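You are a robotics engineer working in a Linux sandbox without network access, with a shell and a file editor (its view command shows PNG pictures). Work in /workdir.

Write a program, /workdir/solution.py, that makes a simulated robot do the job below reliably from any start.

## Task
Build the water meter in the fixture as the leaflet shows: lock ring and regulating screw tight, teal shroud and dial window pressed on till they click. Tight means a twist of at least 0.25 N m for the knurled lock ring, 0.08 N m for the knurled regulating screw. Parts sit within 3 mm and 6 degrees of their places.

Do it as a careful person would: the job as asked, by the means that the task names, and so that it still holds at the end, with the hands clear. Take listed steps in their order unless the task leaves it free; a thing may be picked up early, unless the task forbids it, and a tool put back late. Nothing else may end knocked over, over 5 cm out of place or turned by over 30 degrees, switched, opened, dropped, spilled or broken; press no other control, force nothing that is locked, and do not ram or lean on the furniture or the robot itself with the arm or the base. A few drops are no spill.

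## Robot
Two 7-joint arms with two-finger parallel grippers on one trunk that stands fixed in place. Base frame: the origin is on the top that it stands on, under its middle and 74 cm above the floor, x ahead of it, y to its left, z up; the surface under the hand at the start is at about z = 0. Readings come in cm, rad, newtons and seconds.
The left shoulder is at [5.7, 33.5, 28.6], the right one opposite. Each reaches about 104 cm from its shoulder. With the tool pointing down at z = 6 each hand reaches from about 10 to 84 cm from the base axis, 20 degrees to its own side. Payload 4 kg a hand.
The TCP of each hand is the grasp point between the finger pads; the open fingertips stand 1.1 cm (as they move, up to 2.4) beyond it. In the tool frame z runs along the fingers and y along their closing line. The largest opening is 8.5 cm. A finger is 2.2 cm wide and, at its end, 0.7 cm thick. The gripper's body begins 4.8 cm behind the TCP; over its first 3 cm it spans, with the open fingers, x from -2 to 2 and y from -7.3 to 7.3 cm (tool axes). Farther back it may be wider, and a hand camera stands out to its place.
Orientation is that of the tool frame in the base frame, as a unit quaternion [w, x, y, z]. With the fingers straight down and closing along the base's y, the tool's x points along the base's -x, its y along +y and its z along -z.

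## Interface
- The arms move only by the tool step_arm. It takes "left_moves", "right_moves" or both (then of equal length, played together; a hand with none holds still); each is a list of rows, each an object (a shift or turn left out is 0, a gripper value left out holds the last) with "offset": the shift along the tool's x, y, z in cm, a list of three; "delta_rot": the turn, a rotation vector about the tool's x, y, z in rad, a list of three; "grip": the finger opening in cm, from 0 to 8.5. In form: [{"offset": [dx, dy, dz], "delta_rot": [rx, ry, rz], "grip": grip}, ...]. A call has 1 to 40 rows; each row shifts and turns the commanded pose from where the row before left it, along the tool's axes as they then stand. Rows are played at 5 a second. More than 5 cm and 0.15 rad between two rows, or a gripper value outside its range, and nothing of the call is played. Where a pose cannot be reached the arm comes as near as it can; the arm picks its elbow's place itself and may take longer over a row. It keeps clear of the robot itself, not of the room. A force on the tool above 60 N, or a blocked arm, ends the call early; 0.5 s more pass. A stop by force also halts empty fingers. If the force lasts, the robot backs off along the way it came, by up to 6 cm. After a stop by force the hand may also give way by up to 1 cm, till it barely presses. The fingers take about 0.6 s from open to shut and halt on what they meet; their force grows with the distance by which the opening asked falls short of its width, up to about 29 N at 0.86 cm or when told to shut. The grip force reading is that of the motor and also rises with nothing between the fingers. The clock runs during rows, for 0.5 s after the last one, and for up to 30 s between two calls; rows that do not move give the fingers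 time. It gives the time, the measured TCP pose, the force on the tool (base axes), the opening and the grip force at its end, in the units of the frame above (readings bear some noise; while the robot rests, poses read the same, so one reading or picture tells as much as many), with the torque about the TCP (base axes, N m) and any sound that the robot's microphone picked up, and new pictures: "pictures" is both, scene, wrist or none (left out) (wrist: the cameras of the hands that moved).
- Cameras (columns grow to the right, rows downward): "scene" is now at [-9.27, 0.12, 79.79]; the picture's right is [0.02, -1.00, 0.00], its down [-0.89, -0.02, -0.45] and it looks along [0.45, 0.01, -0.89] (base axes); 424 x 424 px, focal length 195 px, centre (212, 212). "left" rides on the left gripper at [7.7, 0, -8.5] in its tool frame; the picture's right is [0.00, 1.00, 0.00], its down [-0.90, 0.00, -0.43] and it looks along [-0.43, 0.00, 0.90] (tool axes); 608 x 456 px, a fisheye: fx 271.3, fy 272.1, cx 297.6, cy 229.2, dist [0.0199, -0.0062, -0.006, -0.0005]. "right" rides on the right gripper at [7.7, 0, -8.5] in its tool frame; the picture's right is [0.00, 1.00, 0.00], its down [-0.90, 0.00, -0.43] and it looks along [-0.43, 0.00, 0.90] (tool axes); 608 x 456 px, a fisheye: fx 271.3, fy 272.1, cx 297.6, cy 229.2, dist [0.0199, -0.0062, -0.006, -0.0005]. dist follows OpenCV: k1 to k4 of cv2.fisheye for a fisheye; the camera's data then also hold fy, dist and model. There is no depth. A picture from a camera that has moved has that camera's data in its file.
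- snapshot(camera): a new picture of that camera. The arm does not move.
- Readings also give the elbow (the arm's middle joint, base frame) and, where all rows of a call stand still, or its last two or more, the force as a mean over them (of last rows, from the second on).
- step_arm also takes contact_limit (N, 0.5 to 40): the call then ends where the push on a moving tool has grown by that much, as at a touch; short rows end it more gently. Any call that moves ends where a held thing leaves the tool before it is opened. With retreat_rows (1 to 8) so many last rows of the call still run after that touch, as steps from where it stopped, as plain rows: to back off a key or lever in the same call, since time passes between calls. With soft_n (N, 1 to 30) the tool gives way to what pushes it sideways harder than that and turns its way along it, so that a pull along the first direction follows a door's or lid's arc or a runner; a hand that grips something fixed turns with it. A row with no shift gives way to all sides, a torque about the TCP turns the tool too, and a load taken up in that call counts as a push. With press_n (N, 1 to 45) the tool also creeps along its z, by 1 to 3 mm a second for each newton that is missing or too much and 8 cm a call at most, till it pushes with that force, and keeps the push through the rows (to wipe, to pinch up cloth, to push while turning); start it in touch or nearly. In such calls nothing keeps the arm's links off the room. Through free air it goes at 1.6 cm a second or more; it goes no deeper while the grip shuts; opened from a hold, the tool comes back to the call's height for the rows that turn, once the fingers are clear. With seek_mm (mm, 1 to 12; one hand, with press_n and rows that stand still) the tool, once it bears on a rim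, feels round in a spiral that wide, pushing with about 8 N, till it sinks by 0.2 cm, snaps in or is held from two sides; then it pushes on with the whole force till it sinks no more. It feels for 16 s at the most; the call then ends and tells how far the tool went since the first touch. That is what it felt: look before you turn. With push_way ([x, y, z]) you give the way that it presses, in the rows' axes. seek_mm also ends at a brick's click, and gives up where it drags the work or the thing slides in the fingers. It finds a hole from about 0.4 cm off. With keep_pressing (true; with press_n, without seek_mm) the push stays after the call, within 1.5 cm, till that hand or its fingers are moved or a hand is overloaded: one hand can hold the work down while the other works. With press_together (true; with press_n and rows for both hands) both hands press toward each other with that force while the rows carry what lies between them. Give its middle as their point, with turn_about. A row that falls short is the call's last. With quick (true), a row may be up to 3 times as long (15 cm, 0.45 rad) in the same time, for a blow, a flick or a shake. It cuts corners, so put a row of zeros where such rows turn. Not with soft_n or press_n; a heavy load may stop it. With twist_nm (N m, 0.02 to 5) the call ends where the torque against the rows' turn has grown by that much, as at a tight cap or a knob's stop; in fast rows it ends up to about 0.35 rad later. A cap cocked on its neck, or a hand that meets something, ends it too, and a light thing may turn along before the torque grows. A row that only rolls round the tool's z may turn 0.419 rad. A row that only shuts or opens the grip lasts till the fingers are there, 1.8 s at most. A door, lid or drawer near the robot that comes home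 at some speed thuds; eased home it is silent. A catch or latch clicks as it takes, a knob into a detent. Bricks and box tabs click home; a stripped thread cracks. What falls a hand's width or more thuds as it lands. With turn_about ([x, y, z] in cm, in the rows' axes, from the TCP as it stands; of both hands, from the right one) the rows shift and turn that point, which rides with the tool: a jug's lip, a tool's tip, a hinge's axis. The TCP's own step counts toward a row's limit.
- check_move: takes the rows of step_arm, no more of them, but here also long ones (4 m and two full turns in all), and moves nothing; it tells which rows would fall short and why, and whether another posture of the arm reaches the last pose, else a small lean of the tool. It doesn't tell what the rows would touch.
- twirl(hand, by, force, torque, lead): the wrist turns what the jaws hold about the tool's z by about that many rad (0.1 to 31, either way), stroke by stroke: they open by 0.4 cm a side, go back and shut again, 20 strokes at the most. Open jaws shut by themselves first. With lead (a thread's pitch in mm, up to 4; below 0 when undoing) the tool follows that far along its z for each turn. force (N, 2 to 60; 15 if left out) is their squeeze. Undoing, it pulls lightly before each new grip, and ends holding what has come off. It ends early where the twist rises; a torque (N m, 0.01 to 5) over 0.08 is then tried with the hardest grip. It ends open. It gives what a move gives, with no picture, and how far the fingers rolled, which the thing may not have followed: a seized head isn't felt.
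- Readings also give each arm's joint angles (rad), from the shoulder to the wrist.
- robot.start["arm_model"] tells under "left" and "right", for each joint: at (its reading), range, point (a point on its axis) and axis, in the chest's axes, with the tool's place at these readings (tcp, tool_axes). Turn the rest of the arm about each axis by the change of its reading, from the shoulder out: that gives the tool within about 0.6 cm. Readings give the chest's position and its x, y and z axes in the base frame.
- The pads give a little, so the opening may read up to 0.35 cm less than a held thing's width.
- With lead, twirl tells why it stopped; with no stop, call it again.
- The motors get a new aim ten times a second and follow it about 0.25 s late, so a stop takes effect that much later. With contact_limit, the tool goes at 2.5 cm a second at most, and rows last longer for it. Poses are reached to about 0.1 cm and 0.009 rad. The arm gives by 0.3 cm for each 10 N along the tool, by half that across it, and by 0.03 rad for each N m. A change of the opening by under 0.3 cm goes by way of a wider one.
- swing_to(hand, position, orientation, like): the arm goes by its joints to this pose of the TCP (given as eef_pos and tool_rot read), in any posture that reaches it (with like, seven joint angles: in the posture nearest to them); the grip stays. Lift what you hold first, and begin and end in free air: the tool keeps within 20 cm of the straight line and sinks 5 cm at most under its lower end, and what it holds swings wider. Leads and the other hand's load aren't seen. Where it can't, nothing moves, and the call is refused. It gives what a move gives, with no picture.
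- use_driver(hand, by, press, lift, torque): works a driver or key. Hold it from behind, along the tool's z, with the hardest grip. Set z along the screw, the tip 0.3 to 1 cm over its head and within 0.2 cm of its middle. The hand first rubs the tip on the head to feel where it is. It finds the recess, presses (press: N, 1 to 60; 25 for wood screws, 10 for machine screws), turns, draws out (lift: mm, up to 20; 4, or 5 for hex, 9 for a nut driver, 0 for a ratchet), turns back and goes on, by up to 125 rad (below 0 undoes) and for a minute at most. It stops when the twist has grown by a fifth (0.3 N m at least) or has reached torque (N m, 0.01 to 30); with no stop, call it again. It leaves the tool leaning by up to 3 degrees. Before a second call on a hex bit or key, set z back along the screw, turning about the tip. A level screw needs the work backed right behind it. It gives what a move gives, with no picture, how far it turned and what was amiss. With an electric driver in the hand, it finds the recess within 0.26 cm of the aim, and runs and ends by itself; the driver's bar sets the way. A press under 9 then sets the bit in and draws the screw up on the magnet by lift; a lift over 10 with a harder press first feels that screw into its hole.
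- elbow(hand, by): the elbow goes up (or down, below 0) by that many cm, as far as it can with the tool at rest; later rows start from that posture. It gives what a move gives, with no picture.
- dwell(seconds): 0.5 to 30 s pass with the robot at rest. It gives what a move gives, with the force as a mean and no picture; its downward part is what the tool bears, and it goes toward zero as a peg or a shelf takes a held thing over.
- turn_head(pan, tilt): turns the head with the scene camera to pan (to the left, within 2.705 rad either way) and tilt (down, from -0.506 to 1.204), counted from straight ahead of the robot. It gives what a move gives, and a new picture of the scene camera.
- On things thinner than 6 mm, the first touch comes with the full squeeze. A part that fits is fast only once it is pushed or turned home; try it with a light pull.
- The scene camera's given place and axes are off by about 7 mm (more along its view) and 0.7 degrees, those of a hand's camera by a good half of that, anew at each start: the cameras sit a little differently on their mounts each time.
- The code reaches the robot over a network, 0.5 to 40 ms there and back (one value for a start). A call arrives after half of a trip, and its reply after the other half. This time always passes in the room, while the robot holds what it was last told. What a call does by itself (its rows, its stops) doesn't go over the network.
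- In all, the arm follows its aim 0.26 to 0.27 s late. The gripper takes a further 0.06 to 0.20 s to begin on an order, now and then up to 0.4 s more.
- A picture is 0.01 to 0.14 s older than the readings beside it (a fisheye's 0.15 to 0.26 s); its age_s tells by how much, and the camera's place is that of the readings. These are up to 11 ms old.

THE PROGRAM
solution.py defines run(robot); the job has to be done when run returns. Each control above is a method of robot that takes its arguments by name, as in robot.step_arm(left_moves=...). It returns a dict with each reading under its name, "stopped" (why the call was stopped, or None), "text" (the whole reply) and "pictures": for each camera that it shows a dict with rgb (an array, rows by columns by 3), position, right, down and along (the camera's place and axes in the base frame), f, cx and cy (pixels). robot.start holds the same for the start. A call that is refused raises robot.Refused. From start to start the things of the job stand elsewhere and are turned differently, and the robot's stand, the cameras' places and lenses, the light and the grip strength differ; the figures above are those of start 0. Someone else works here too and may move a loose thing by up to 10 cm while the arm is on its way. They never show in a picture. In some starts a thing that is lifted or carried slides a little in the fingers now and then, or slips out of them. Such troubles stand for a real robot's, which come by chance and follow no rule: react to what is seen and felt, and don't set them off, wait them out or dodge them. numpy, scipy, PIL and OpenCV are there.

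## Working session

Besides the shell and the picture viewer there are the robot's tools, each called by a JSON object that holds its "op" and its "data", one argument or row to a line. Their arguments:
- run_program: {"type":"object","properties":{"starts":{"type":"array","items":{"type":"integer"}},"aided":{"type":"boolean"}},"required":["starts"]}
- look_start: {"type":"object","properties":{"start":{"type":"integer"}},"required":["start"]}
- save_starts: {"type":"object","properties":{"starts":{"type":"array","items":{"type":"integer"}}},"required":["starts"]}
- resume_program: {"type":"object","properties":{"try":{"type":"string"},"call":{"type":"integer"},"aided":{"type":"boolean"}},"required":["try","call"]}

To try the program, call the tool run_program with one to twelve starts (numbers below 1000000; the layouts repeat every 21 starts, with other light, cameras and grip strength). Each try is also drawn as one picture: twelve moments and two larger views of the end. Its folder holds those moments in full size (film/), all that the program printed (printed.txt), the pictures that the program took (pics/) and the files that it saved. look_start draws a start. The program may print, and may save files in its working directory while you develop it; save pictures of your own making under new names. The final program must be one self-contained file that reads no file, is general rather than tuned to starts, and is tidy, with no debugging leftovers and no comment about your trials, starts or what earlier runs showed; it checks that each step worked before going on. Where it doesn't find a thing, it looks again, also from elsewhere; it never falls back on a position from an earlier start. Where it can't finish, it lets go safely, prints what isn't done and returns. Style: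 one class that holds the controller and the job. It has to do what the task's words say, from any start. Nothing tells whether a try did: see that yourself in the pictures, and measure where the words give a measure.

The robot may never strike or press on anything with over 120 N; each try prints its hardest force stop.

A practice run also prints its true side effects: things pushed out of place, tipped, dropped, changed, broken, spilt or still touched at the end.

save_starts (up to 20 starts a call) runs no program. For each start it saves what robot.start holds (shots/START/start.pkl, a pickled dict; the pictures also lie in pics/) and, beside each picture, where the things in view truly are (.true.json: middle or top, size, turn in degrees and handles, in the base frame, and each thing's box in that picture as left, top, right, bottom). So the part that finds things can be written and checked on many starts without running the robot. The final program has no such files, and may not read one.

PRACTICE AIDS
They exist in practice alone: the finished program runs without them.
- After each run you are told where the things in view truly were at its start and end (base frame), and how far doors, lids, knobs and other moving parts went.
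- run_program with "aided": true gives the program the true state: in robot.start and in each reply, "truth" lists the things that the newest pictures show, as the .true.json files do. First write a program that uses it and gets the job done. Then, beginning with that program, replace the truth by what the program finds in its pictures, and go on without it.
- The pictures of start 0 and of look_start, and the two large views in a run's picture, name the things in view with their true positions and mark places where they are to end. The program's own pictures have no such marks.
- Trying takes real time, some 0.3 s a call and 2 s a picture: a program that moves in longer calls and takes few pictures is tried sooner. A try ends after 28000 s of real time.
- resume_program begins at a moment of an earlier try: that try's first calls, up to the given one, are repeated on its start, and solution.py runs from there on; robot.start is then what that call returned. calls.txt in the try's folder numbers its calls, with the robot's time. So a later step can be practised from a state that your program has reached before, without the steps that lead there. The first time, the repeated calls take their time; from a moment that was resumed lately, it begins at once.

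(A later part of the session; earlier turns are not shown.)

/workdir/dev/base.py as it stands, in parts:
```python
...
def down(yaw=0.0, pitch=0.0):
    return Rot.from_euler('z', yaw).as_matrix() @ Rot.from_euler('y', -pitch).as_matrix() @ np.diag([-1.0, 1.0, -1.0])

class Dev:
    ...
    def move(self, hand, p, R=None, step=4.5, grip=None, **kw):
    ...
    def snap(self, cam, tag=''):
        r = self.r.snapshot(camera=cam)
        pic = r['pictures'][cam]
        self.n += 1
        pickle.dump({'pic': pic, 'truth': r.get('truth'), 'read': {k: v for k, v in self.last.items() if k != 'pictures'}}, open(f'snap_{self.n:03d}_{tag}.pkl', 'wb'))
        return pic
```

{"op": "run_program", "data": {
  "starts": [0],
  "aided": true
}}

```text
start 0: the program ran to its end; ended at 16 s after 25 calls; force stops 0; side effects: none; picture: runs/003_start0/film.png
truly, at the start (base frame, cm): brass meter body middle [22.0, 31.8, 1.8], turned -113.0 degrees; blue strainer ring middle [35.0, 18.9, 0.9], turned -53.0 degrees; black measuring chamber middle [34.9, 26.6, 0.9], turned -83.0 degrees; white impeller middle [35.3, 34.0, 1.4], turned -101.0 degrees; orange chamber cover middle [42.7, 17.8, 0.7], turned -93.0 degrees; red seal ring middle [41.9, 33.7, 1.0], turned -99.0 degrees; brass sealing plate middle [19.2, -11.2, 0.7], turned -78.0 degrees; steel shield ring middle [22.2, -22.2, 0.5], turned -79.0 degrees; dial register middle [37.7, -4.0, 1.6], turned -96.0 degrees; knurled lock ring middle [33.4, -31.2, 1.1], turned -78.0 degrees; teal shroud middle [30.9, -12.1, 1.4], turned -93.0 degrees; white dial window middle [49.2, -12.0, 0.7], turned -64.0 degrees; knurled regulating screw middle [42.0, -24.0, 1.8], turned -90.0 degrees; leaflet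 middle [57.7, 18.2, 13.3], turned -91.0 degrees
truly, at the end (base frame, cm): brass meter body middle [22.0, 31.8, 1.8], turned -113.0 degrees; blue strainer ring middle [35.0, 18.9, 0.9], turned -53.0 degrees; black measuring chamber middle [34.9, 26.6, 0.9], turned -83.0 degrees; orange chamber cover middle [42.7, 17.8, 0.7], turned -93.0 degrees; brass sealing plate middle [19.2, -11.2, 0.7], turned -78.0 degrees; steel shield ring middle [22.2, -22.2, 0.5], turned -79.0 degrees; dial register middle [37.7, -4.0, 1.6], turned -96.0 degrees; knurled lock ring middle [33.4, -31.2, 1.1], turned -78.0 degrees; teal shroud middle [30.9, -12.1, 1.4], turned -93.0 degrees; white dial window middle [49.2, -12.0, 0.7], turned -64.0 degrees; knurled regulating screw middle [42.0, -24.0, 1.8], turned -90.0 degrees; leaflet middle [57.7, 18.2, 13.3], turned -91.0 degrees
e': [42.0, -24.0, 1.8], 'size': [1.7, 1.7, 1.7], 'yaw': -90.0, 'tilt': 0, 'foot_top_z': [0.9, 2.6]}, {'name': 'leaflet', 'centre': [57.7, 18.2, 13.3], 'size': [42.0, 19.3, 26.5], 'yaw': -91.0, 'tilt': 0, 'foot_top_z': [0.0, 26.5]}]
move left [35 26 36] err [-0.17 -0.11 -0.07] [ 0.002 -0.006  0.002] F [0.5, -0.2, 0.2] w 8.52 t 1.2 None
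move left [55.57 32.   24.4 ] err [ 0.07 -0.08 -0.16] [-0.006  0.007 -0.   ] F [-0.1, 0.2, 1.1] w 8.52 t 3.1 None
move left [55.57 23.   24.4 ] err [ 0.07 -0.19  0.1 ] [ 0.002 -0.003  0.001] F [0.5, 0.2, 0.0] w 8.52 t 4.2 None
move left [55.57 14.   24.4 ] err [-0.02  0.29  0.1 ] [0.002 0.005 0.001] F [0.0, 0.3, 0.1] w 8.52 t 5.2 None
move left [55.57  5.   24.4 ] err [ 0.01 -0.09 -0.1 ] [ 0.002 -0.002  0.001] F [-0.1, -0.2, 0.8] w 8.52 t 6.4 None
move left [52.19  5.   17.73] err [-0.16  0.08  0.03] [ 0.001 -0.005 -0.002] F [-1.0, 0.7, -0.5] w 8.52 t 7.3 None
move left [52.19 14.   17.73] err [-0.   -0.11 -0.24] [-0.008  0.003 -0.001] F [0.3, -0.1, 0.4] w 8.52 t 8.3 None
move left [52.19 23.   17.73] err [-0.01  0.16  0.19] [0.002 0.005 0.001] F [-0.8, 0.4, -0.3] w 8.52 t 9.7 None
move left [52.19 32.   17.73] err [0.21 0.06 0.02] [ 0.003 -0.003 -0.001] F [0.2, -0.4, 0.1] w 8.52 t 11.1 None
move left [48.82 32.   11.05] err [-0.07 -0.14  0.04] [ 0.004 -0.002 -0.001] F [-0.5, 0.6, 0.0] w 8.52 t 12.2 None
move left [48.82 23.   11.05] err [ 0.12 -0.11 -0.15] [-0.005  0.     0.003] F [0.6, 1.1, 0.1] w 8.52 t 13.4 None
move left [48.82 14.   11.05] err [ 0.12 -0.04  0.06] [ 0.003 -0.002  0.003] F [-0.9, -0.4, 0.5] w 8.52 t 14.4 None
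move left [48.82  5.   11.05] err [-0.19  0.05  0.08] [ 0.001  0.    -0.008] F [-0.3, 0.3, 0.0] w 8.52 t 15.5 None
time: 15.5
left_eef_pos: [48.63, 5.05, 11.13]
left_tool_rot: [0.317, 0.004, 0.948, -0.001]
left_force: [-0.3, 0.3, 0.0]
left_wrist_torque: [-0.01, -0.04, -0.02]
left_width: 8.52
left_grasp_force: 0.0
left_joint angles: [0.384, 0.691, -0.672, 2.091, 1.665, 0.866, 0.866]
left_elbow: [31.0, 23.82, 61.23]
right_eef_pos: [48.55, -24.48, 30.31]
right_tool_rot: [0.001, 0.0, 1.0, 0.0]
right_force: [0.8, 0.6, -0.2]
right_wrist_torque: [0.01, -0.02, 0.01]
right_width: 8.54
right_grasp_force: 0.1
right_joint angles: [-0.482, 0.517, -1.096, 1.475, 0.461, 1.428, 2.515]
right_elbow: [23.67, -43.12, 65.46]
left joints allow a turn about the tool's z of: [2.094, -3.84]
chest position: [0.0, -0.01, 28.57]
chest axes: [[1.0, -0.0001, 0.0], [0.0001, 1.0, 0.0], [0.0, 0.0, 1.0]]
head pan, tilt: [0.017, 1.1]
```

```bash
cd /workdir; ls runs/003_start0 runs/003_start0/*/ | head -80; cat runs/003_start0/calls.txt | head
```

```text
runs/003_start0:
calls.txt
film
film.png
pics
printed.txt
snap_001_leaf_22_32.pkl
snap_002_leaf_22_23.pkl
snap_003_leaf_22_14.pkl
snap_004_leaf_22_5.pkl
snap_005_leaf_14.5_5.pkl
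snap_006_leaf_14.5_14.pkl
snap_007_leaf_14.5_23.pkl
snap_008_leaf_14.5_32.pkl
snap_009_leaf_7_32.pkl
snap_010_leaf_7_23.pkl
snap_011_leaf_7_14.pkl
snap_012_leaf_7_5.pkl
solution.py

runs/003_start0/film/:
00_0s.png
01_0s.png
02_5s.png
03_5s.png
04_5s.png
05_5s.png
06_11s.png
07_11s.png
08_11s.png
09_11s.png
10_16s.png
11_16s.png

runs/003_start0/pics/:
000_left.json
000_left.png
000_right.json
000_right.png
000_scene.json
000_scene.png
003_left.json
003_left.png
005_left.json
005_left.png
008_left.json
008_left.png
010_left.json
010_left.png
012_left.json
012_left.png
014_left.json
014_left.png
016_left.json
016_left.png
019_left.json
019_left.png
021_left.json
021_left.png
023_left.json
023_left.png
025_left.json
025_left.png
027_left.json
027_left.png
1 1.2 s step_arm
2 3.1 s step_arm
3 3.2 s snapshot
4 4.2 s step_arm
5 4.2 s snapshot
6 5.2 s step_arm
7 5.2 s snapshot
8 6.4 s step_arm
9 6.4 s snapshot
10 7.3 s step_arm
```

```bash
cd /workdir; cat > dev/rect.py <<'EOF'
import numpy as np, cv2, pickle, glob
def project(pic, P):
    d = P - np.array(pic['position'])
    x = d @ np.array(pic['right']); y = d @ np.array(pic['down']); z = d @ np.array(pic['along'])
    if pic.get('model') == 'fisheye':
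        r = np.hypot(x, y); th = np.arctan2(r, z); k = pic['dist']; t2 = th*th
        td = th * (1 + t2*(k[0] + t2*(k[1] + t2*(k[2] + t2*k[3]))))
        s = td / np.maximum(r, 1e-9)
        return np.stack([pic['cx'] + pic['f']*x*s, pic['cy'] + pic['fy']*y*s], -1)
    return np.stack([pic['cx'] + pic['f']*x/z, pic['cy'] + pic['f']*y/z], -1)
def rectify(pic, origin, ax, ay, w, h, res):
    u, v = np.meshgrid((np.arange(int(w*res))+.5)/res - w/2, (np.arange(int(h*res))+.5)/res - h/2)
    P = np.array(origin) + u[..., None]*np.array(ax) + v[..., None]*np.array(ay)
    uv = project(pic, P).astype(np.float32)
    return cv2.remap(np.ascontiguousarray(pic['rgb']), uv[..., 0], uv[..., 1], cv2.INTER_CUBIC)
EOF
python3 -c "
import sys; sys.path.insert(0,'dev')
from rect import *
up=np.array([0.45,0,0.89])
ims={}
for f in sorted(glob.glob('runs/003_start0/snap*.pkl')):
    s,y=f[:-4].split('_')[-2:]; s=float(s); y=float(y)
    pic=pickle.load(open(f,'rb'))['pic']
    ims[s,y]=rectify(pic,np.array([48.2,y,0])+up*(s-1),[0,-1,0],-up,16,12,55)
for s in (22,14.5,7):
    im=np.vstack([np.hstack([ims[s,32],ims[s,23]]),np.hstack([ims[s,14],ims[s,5]])])
    cv2.imwrite(f'pics/leaf_{s}.png',im[...,::-1])
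"
```

```text
(no output)
```

View /workdir/pics/leaf_22.png

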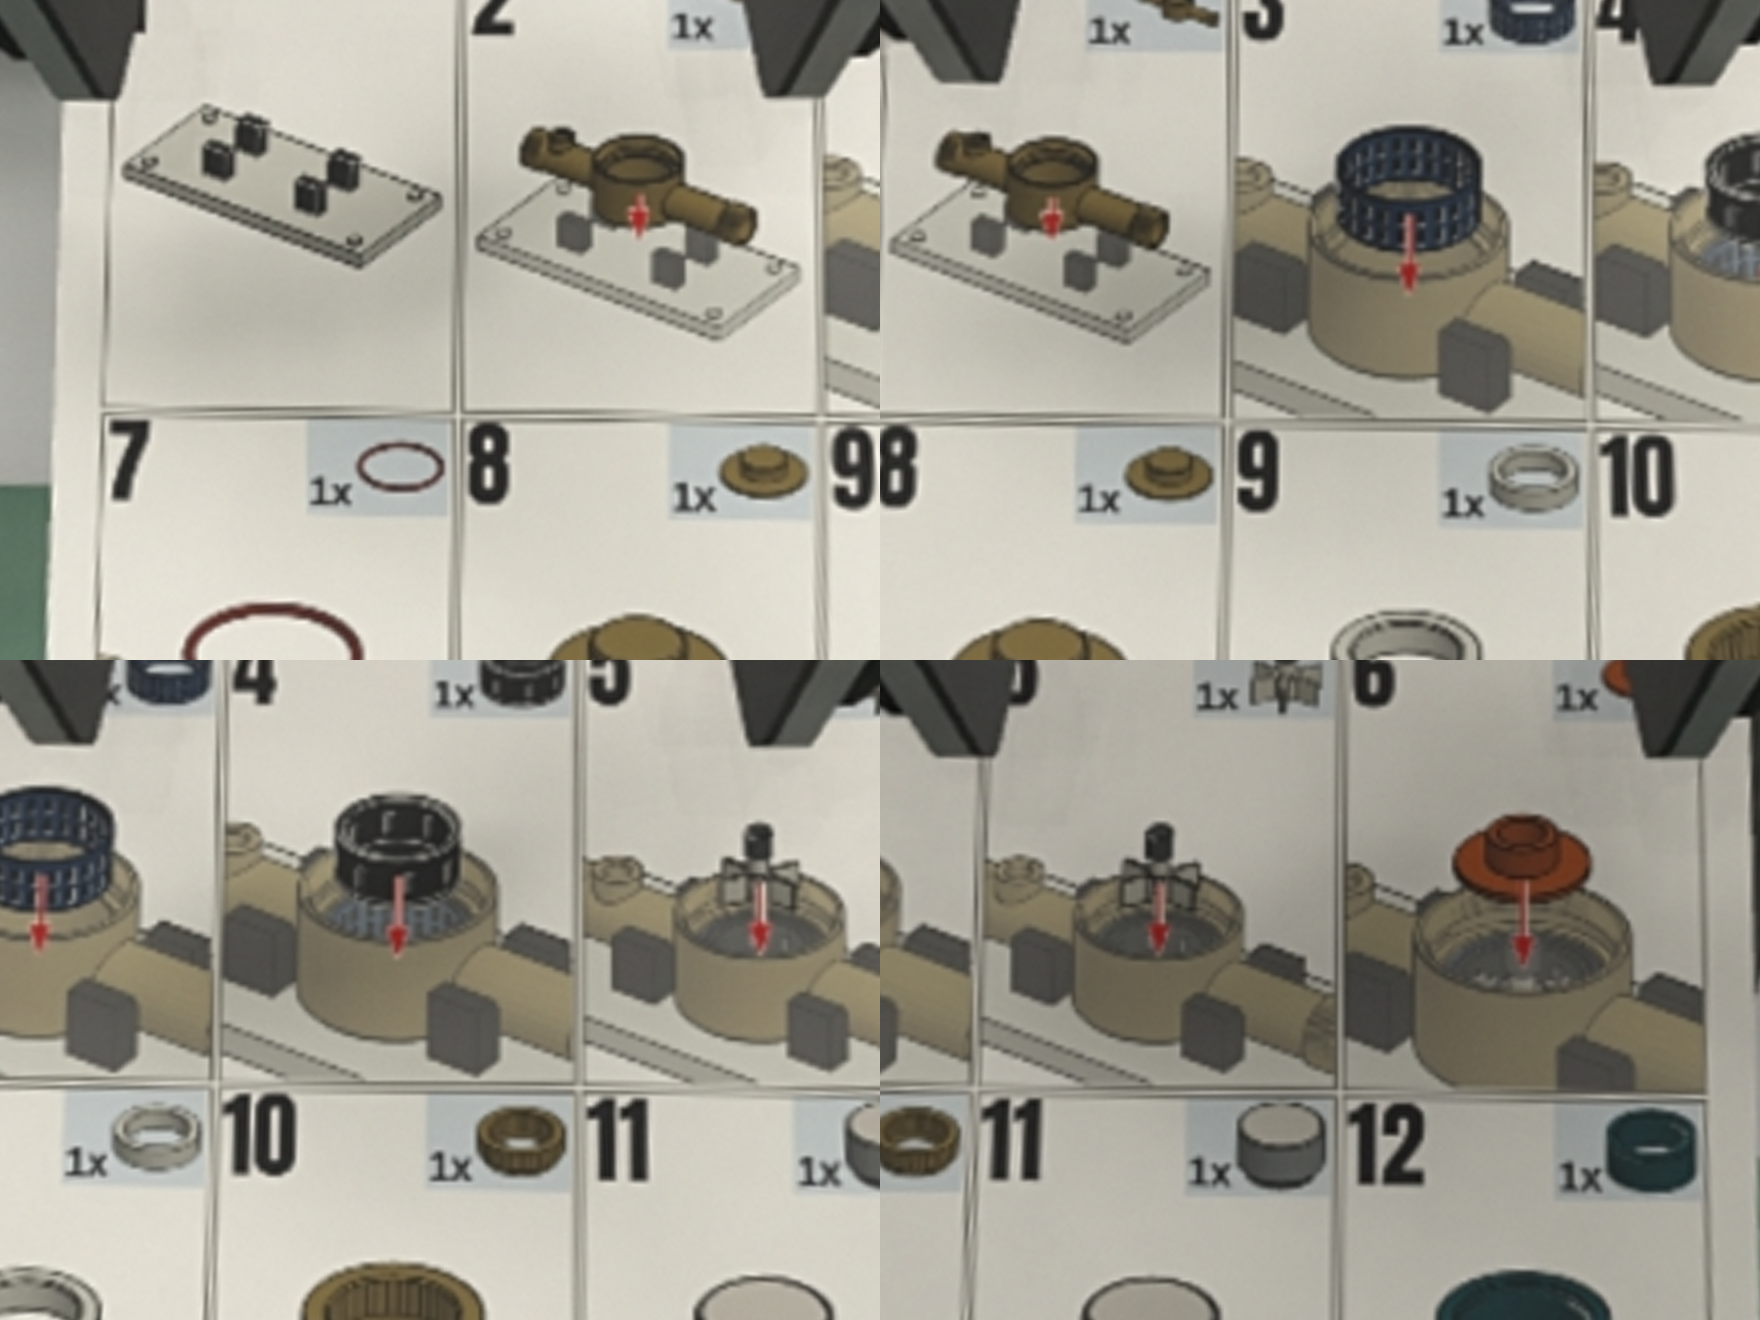

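View /workdir/pics/leaf_14.5.png

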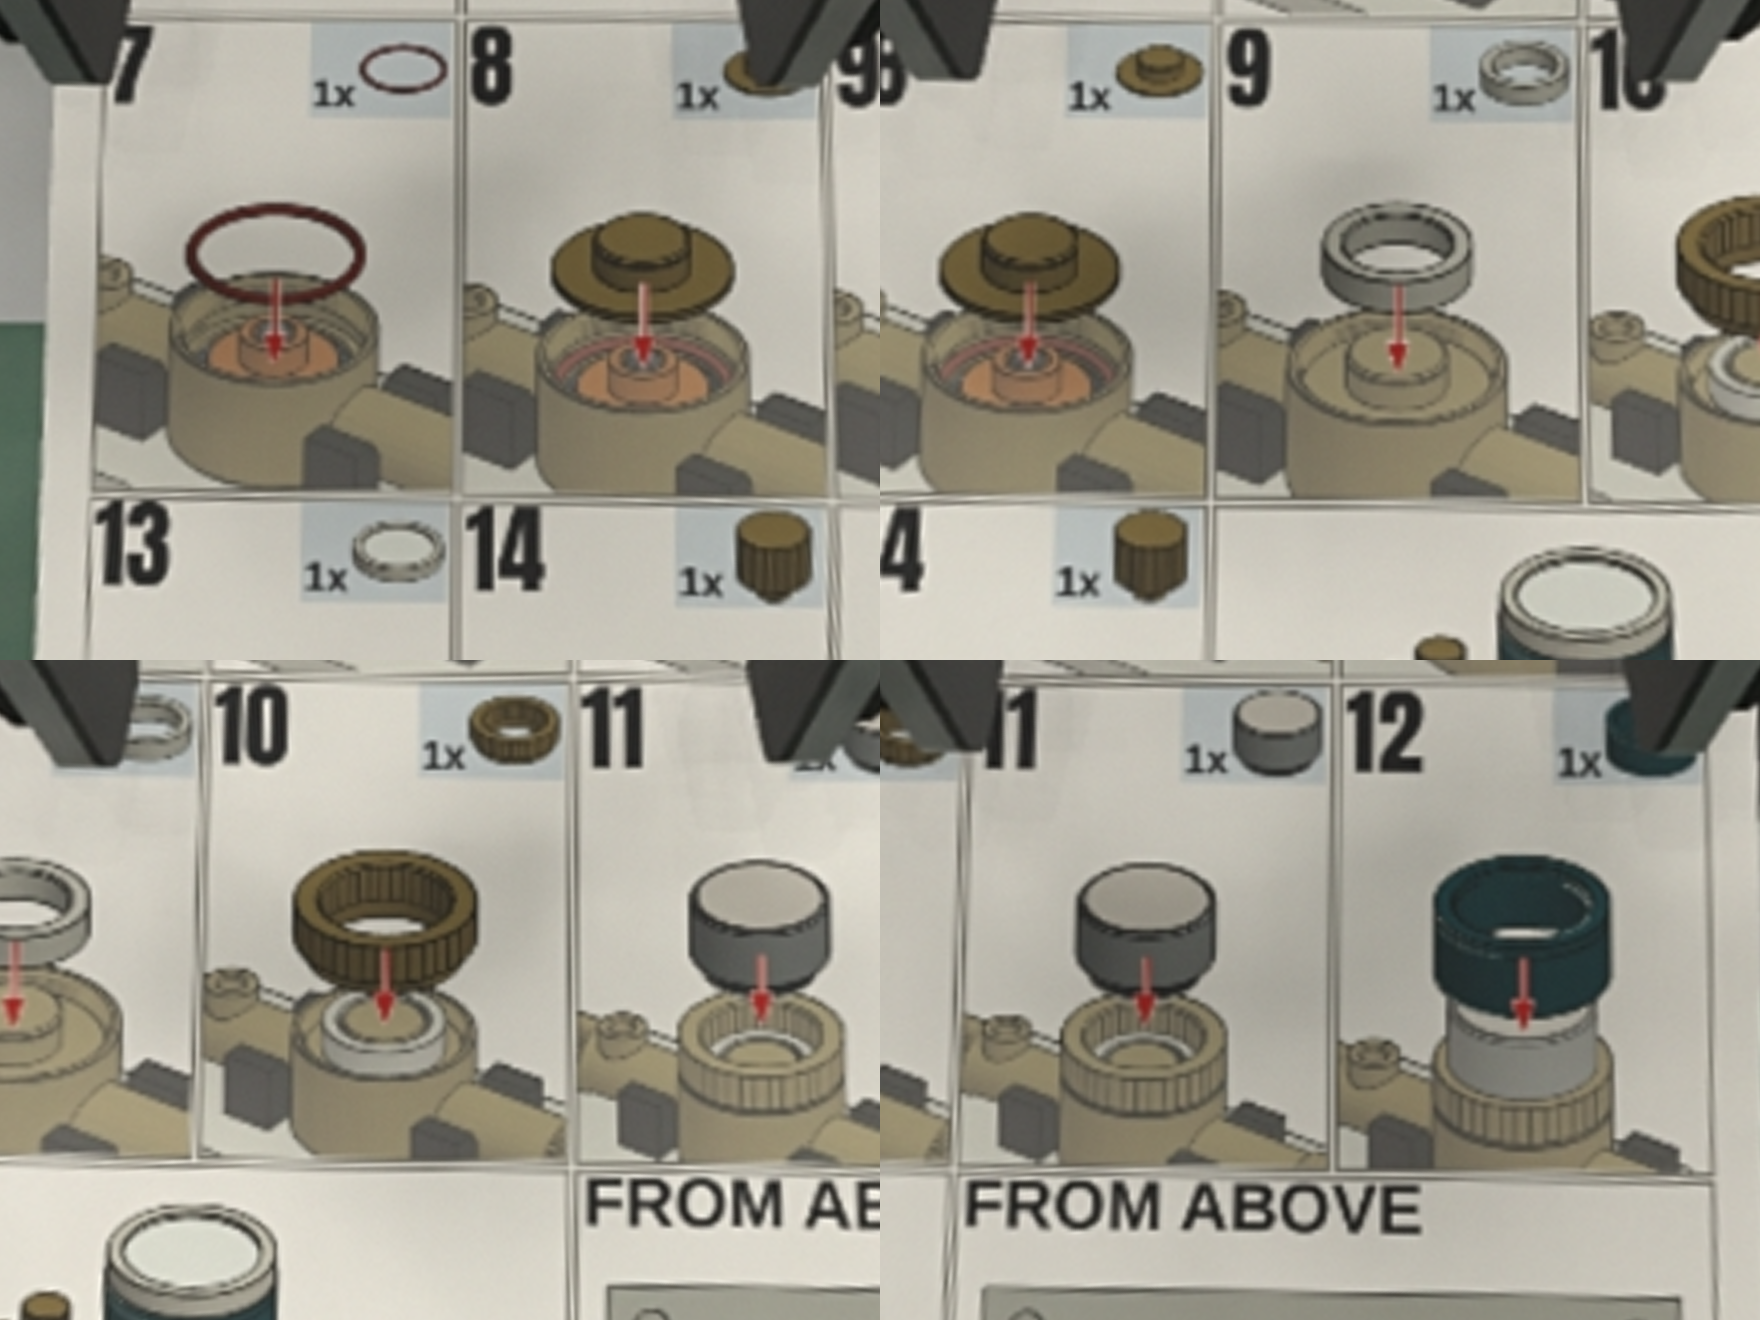

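View /workdir/pics/leaf_7.png

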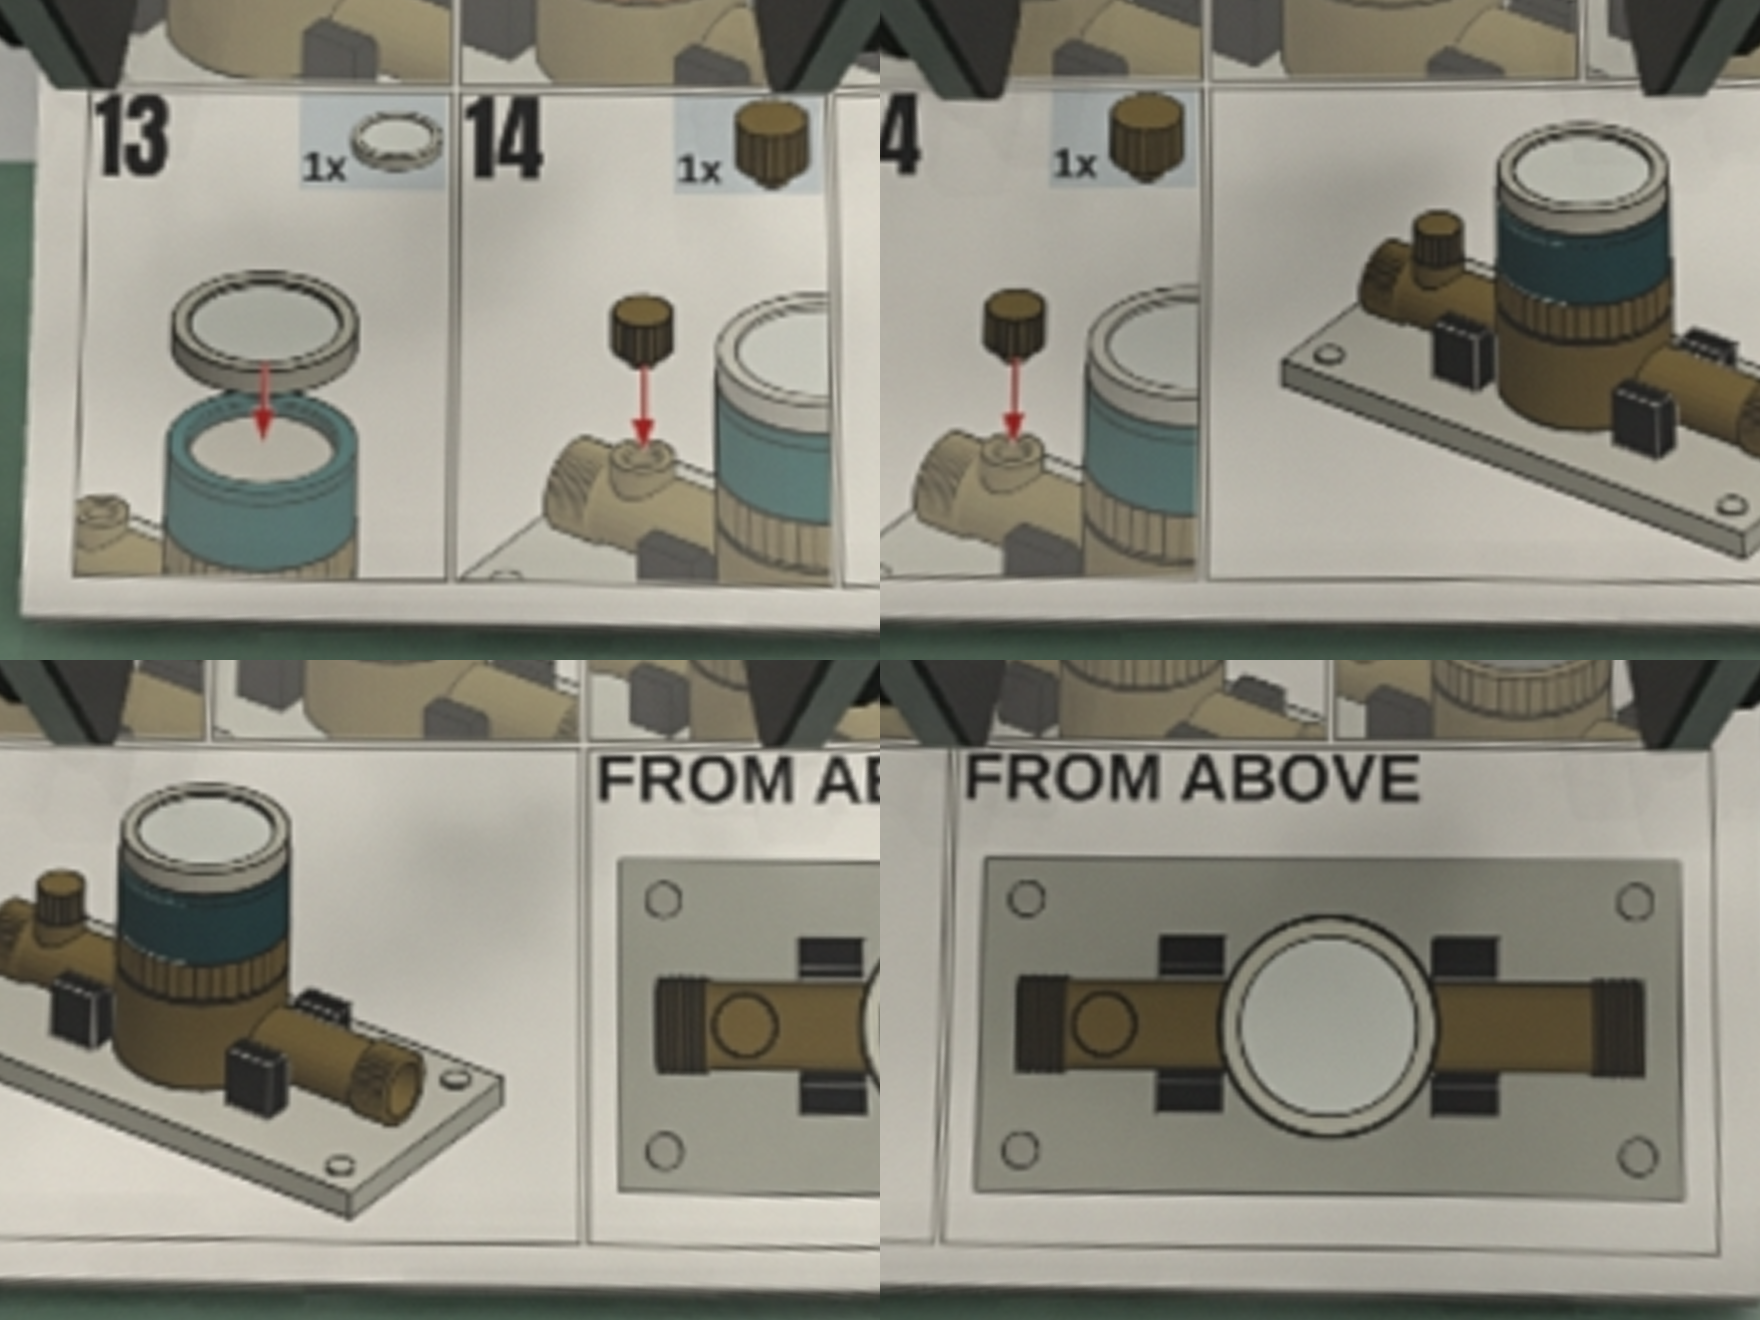

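```bash
cd /workdir; cat > dev/t2.py <<'EOF'
def run(robot):
    d = Dev(robot)
    T = {}
    for t in robot.start['truth']['things'] if isinstance(robot.start['truth'], dict) else robot.start['truth']:
        T[t['name']] = t
    cam = np.array([7.7, 0, -8.5])
    def view(hand, c, yaw, pitch, dist, tag):
        R = down(np.radians(yaw), np.radians(pitch))
        al = R @ np.array([-0.43, 0, 0.9]); dn = R @ np.array([-0.9, 0, -0.43])
        p = np.array(c) - al * dist + dn * 0.0 - R @ cam
        p[2] = max(p[2], 5.2)
        d.move(hand, p, R)
        d.snap(hand, tag)
    d.move('left', [38, 20, 25], down())
    view('left', [29.5, 5, 2], 0, -25, 18, 'fixtop')
    view('left', [29.5, 5, 2], 0, 20, 18, 'fixside')
    for n in ['brass meter body', 'blue strainer ring', 'black measuring chamber', 'white impeller', 'red seal ring', 'orange chamber cover']:
        c = T[n]['centre']
        view('left', c, 0, -25, 15, n.split()[-1] + n.split()[0] + '_top')
        if n != 'orange chamber cover':
            view('left', c, -50 if c[0] > 30 else 40, 20, 15, n.split()[-1] + n.split()[0] + '_side')
        else:
            view('left', c, -90, 20, 15, n.split()[-1] + n.split()[0] + '_side')
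    d.move('left', [38, 26, 25], down())
    d.move('right', [38, -20, 25], down())
    for n in ['brass sealing plate', 'steel shield ring', 'knurled lock ring', 'teal shroud', 'dial register', 'white dial window', 'knurled regulating screw']:
        c = T[n]['centre']
        view('right', c, 0, -25, 15, n.split()[-1] + n.split()[0] + '_top')
        view('right', c, 0 if c[0] > 30 else -30, 20, 15, n.split()[-1] + n.split()[0] + '_side')
    d.move('right', [38, -20, 25], down())
EOF
cat dev/base.py dev/t2.py > solution.py
```

```text
(no output)
```

{"op": "run_program", "data": {
  "starts": [0],
  "aided": true
}}

```text
start 0: the program ran to its end; ended at 71 s after 60 calls; force stops 0; side effects: none; picture: runs/004_start0/film.png
truly, at the start (base frame, cm): brass meter body middle [22.0, 31.8, 1.8], turned -113.0 degrees; blue strainer ring middle [35.0, 18.9, 0.9], turned -53.0 degrees; black measuring chamber middle [34.9, 26.6, 0.9], turned -83.0 degrees; white impeller middle [35.3, 34.0, 1.4], turned -101.0 degrees; orange chamber cover middle [42.7, 17.8, 0.7], turned -93.0 degrees; red seal ring middle [41.9, 33.7, 1.0], turned -99.0 degrees; brass sealing plate middle [19.2, -11.2, 0.7], turned -78.0 degrees; steel shield ring middle [22.2, -22.2, 0.5], turned -79.0 degrees; dial register middle [37.7, -4.0, 1.6], turned -96.0 degrees; knurled lock ring middle [33.4, -31.2, 1.1], turned -78.0 degrees; teal shroud middle [30.9, -12.1, 1.4], turned -93.0 degrees; white dial window middle [49.2, -12.0, 0.7], turned -64.0 degrees; knurled regulating screw middle [42.0, -24.0, 1.8], turned -90.0 degrees; leaflet middle [57.7, 18.2, 13.3], turned -91.0 degrees
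truly, at the end (base frame, cm): brass meter body middle [22.0, 31.8, 1.8], turned -113.0 degrees; blue strainer ring middle [35.0, 18.9, 0.9], turned -53.0 degrees; black measuring chamber middle [34.9, 26.6, 0.9], turned -83.0 degrees; white impeller middle [35.3, 34.0, 1.4], turned -101.0 degrees; orange chamber cover middle [42.7, 17.8, 0.7], turned -93.0 degrees; red seal ring middle [41.9, 33.7, 1.0], turned -99.0 degrees; brass sealing plate middle [19.2, -11.2, 0.7], turned -78.0 degrees; steel shield ring middle [22.2, -22.2, 0.5], turned -79.0 degrees; dial register middle [37.7, -4.0, 1.6], turned -96.0 degrees; knurled lock ring middle [33.4, -31.2, 1.1], turned -78.0 degrees; teal shroud middle [30.9, -12.1, 1.4], turned -93.0 degrees; white dial window middle [49.2, -12.0, 0.7], turned -64.0 degrees; knurled regulating screw middle [42.0, -24.0, 1.8], turned -90.0 degrees; leaflet middle [58.2, 18.0, 13.3], turned -91.0 degrees
.07  0.02] [ 0.002 -0.012 -0.001] F [0.0, 0.7, 1.0] w 8.52 t 23.7 None
move left [45.15 33.7   5.2 ] err [-0.04 -0.09 -0.04] [-0.006  0.011 -0.001] F [-0.2, -0.4, 0.5] w 8.52 t 26.1 None
move left [41.56 34.11  6.13] err [ 0.04  0.04 -0.02] [-0.    -0.008 -0.004] F [-0.2, -0.6, -0.8] w 8.52 t 28.5 None
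move left [45.95 17.8   5.2 ] err [-0.09 -0.06 -0.03] [0.005 0.001 0.003] F [-1.4, 0.6, -0.3] w 8.52 t 30.8 None
move left [42.7  18.34  5.83] err [ 0.47 -0.03 -0.21] [0.052 0.057 0.138] F [0.7, -0.1, 0.4] w 8.52 t 34.5 None
move left [38 26 25] err [ 0.18 -0.13  0.12] [0.002 0.    0.   ] F [-0.5, 0.1, -0.1] w 8.52 t 37.3 None
move right [ 38 -20  25] err [-0.3  -0.1   0.31] [-0.002 -0.004  0.   ] F [0.5, -0.2, -0.1] w 8.54 t 38.6 None
move right [ 22.45 -11.2    5.2 ] err [ 0.42  0.36 -0.06] [ 0.003  0.001 -0.005] F [0.0, 0.4, -0.5] w 8.54 t 41.1 None
move right [ 18.74 -10.93   5.83] err [-0.2  -0.22 -0.19] [0.001 0.006 0.004] F [0.3, 0.4, 0.4] w 8.54 t 43.4 None
move right [ 25.45 -22.2    5.2 ] err [0.03 0.03 0.21] [-0.002 -0.003 -0.002] F [-0.4, -0.3, -1.1] w 8.54 t 46.7 None
move right [ 21.74 -21.93   5.63] err [ 1.73 -0.1  -0.27] [0.097 0.36  0.237] F [0.6, -1.4, -0.1] w 8.54 t 48.9 None
move right [ 36.65 -31.2    5.2 ] err [-0.02 -0.03 -0.06] [-0.001  0.001 -0.004] F [0.1, -0.6, 0.1] w 8.54 t 50.9 None
move right [ 32.86 -31.2    6.23] err [ 1.08  0.01 -0.03] [0.006 0.155 0.003] F [0.2, -0.1, 0.5] w 8.54 t 52.7 None
move right [ 34.15 -12.1    5.4 ] err [ 0.16 -0.21  0.09] [-0.006  0.001  0.001] F [-0.6, -0.6, -0.1] w 8.54 t 55.1 None
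move right [ 30.36 -12.1    6.53] err [-0.06  0.14 -0.19] [-0.004 -0.001 -0.001] F [0.4, 0.2, 0.2] w 8.54 t 57.2 None
move right [40.95 -4.    5.6 ] err [-0.08  0.22 -0.08] [ 0.005  0.001 -0.003] F [0.7, 0.5, -0.1] w 8.54 t 60.0 None
move right [37.16 -4.    6.73] err [-0.   -0.16  0.09] [ 0.004 -0.003  0.001] F [0.6, 0.3, 0.9] w 8.54 t 61.8 None
move right [ 52.45 -12.     5.2 ] err [-0.05  0.14 -0.05] [0.002 0.005 0.002] F [-0.6, 0.8, -0.1] w 8.54 t 63.9 None
move right [ 48.66 -12.     5.83] err [-0.04 -0.15  0.1 ] [-0.009 -0.001 -0.004] F [-1.1, -0.2, 0.2] w 8.54 t 65.7 None
move right [ 45.25 -24.     5.8 ] err [ 0.2  -0.06 -0.09] [ 0.007 -0.001  0.005] F [-0.5, 0.1, 1.1] w 8.54 t 67.6 None
move right [ 41.46 -24.     6.93] err [-0.1  -0.07  0.12] [-0.008 -0.003 -0.003] F [-0.3, -0.3, 0.9] w 8.54 t 69.6 None
move right [ 38 -20  25] err [ 0.18 -0.09 -0.06] [0.008 0.002 0.   ] F [0.3, 0.7, 0.5] w 8.54 t 71.4 None
```

```bash
cd /workdir; python3 -c "
import sys; sys.path.insert(0,'dev')
from rect import *
fs=sorted(glob.glob('runs/004_start0/snap*.pkl'))
ims=[]
for f in fs:
    pic=pickle.load(open(f,'rb'))['pic']
    ims.append(pic['rgb'])
cv2.imwrite('pics/a.png',np.vstack([np.hstack(ims[0:2]),np.hstack(ims[2:4])])[...,::-1])
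def crop(im): return cv2.resize(im[130:320,200:400][::-1,::-1],None,fx=2,fy=2,interpolation=cv2.INTER_CUBIC)
c=[crop(i) for i in ims[4:]]
cv2.imwrite('pics/b.png',np.vstack([np.hstack(c[0:4]),np.hstack(c[4:8]),np.hstack(c[8:12])])[...,::-1])
cv2.imwrite('pics/c.png',np.vstack([np.hstack(c[12:16]),np.hstack(c[16:20]),np.hstack(c[20:24])])[...,::-1])
"
```

```text
(no output)
```

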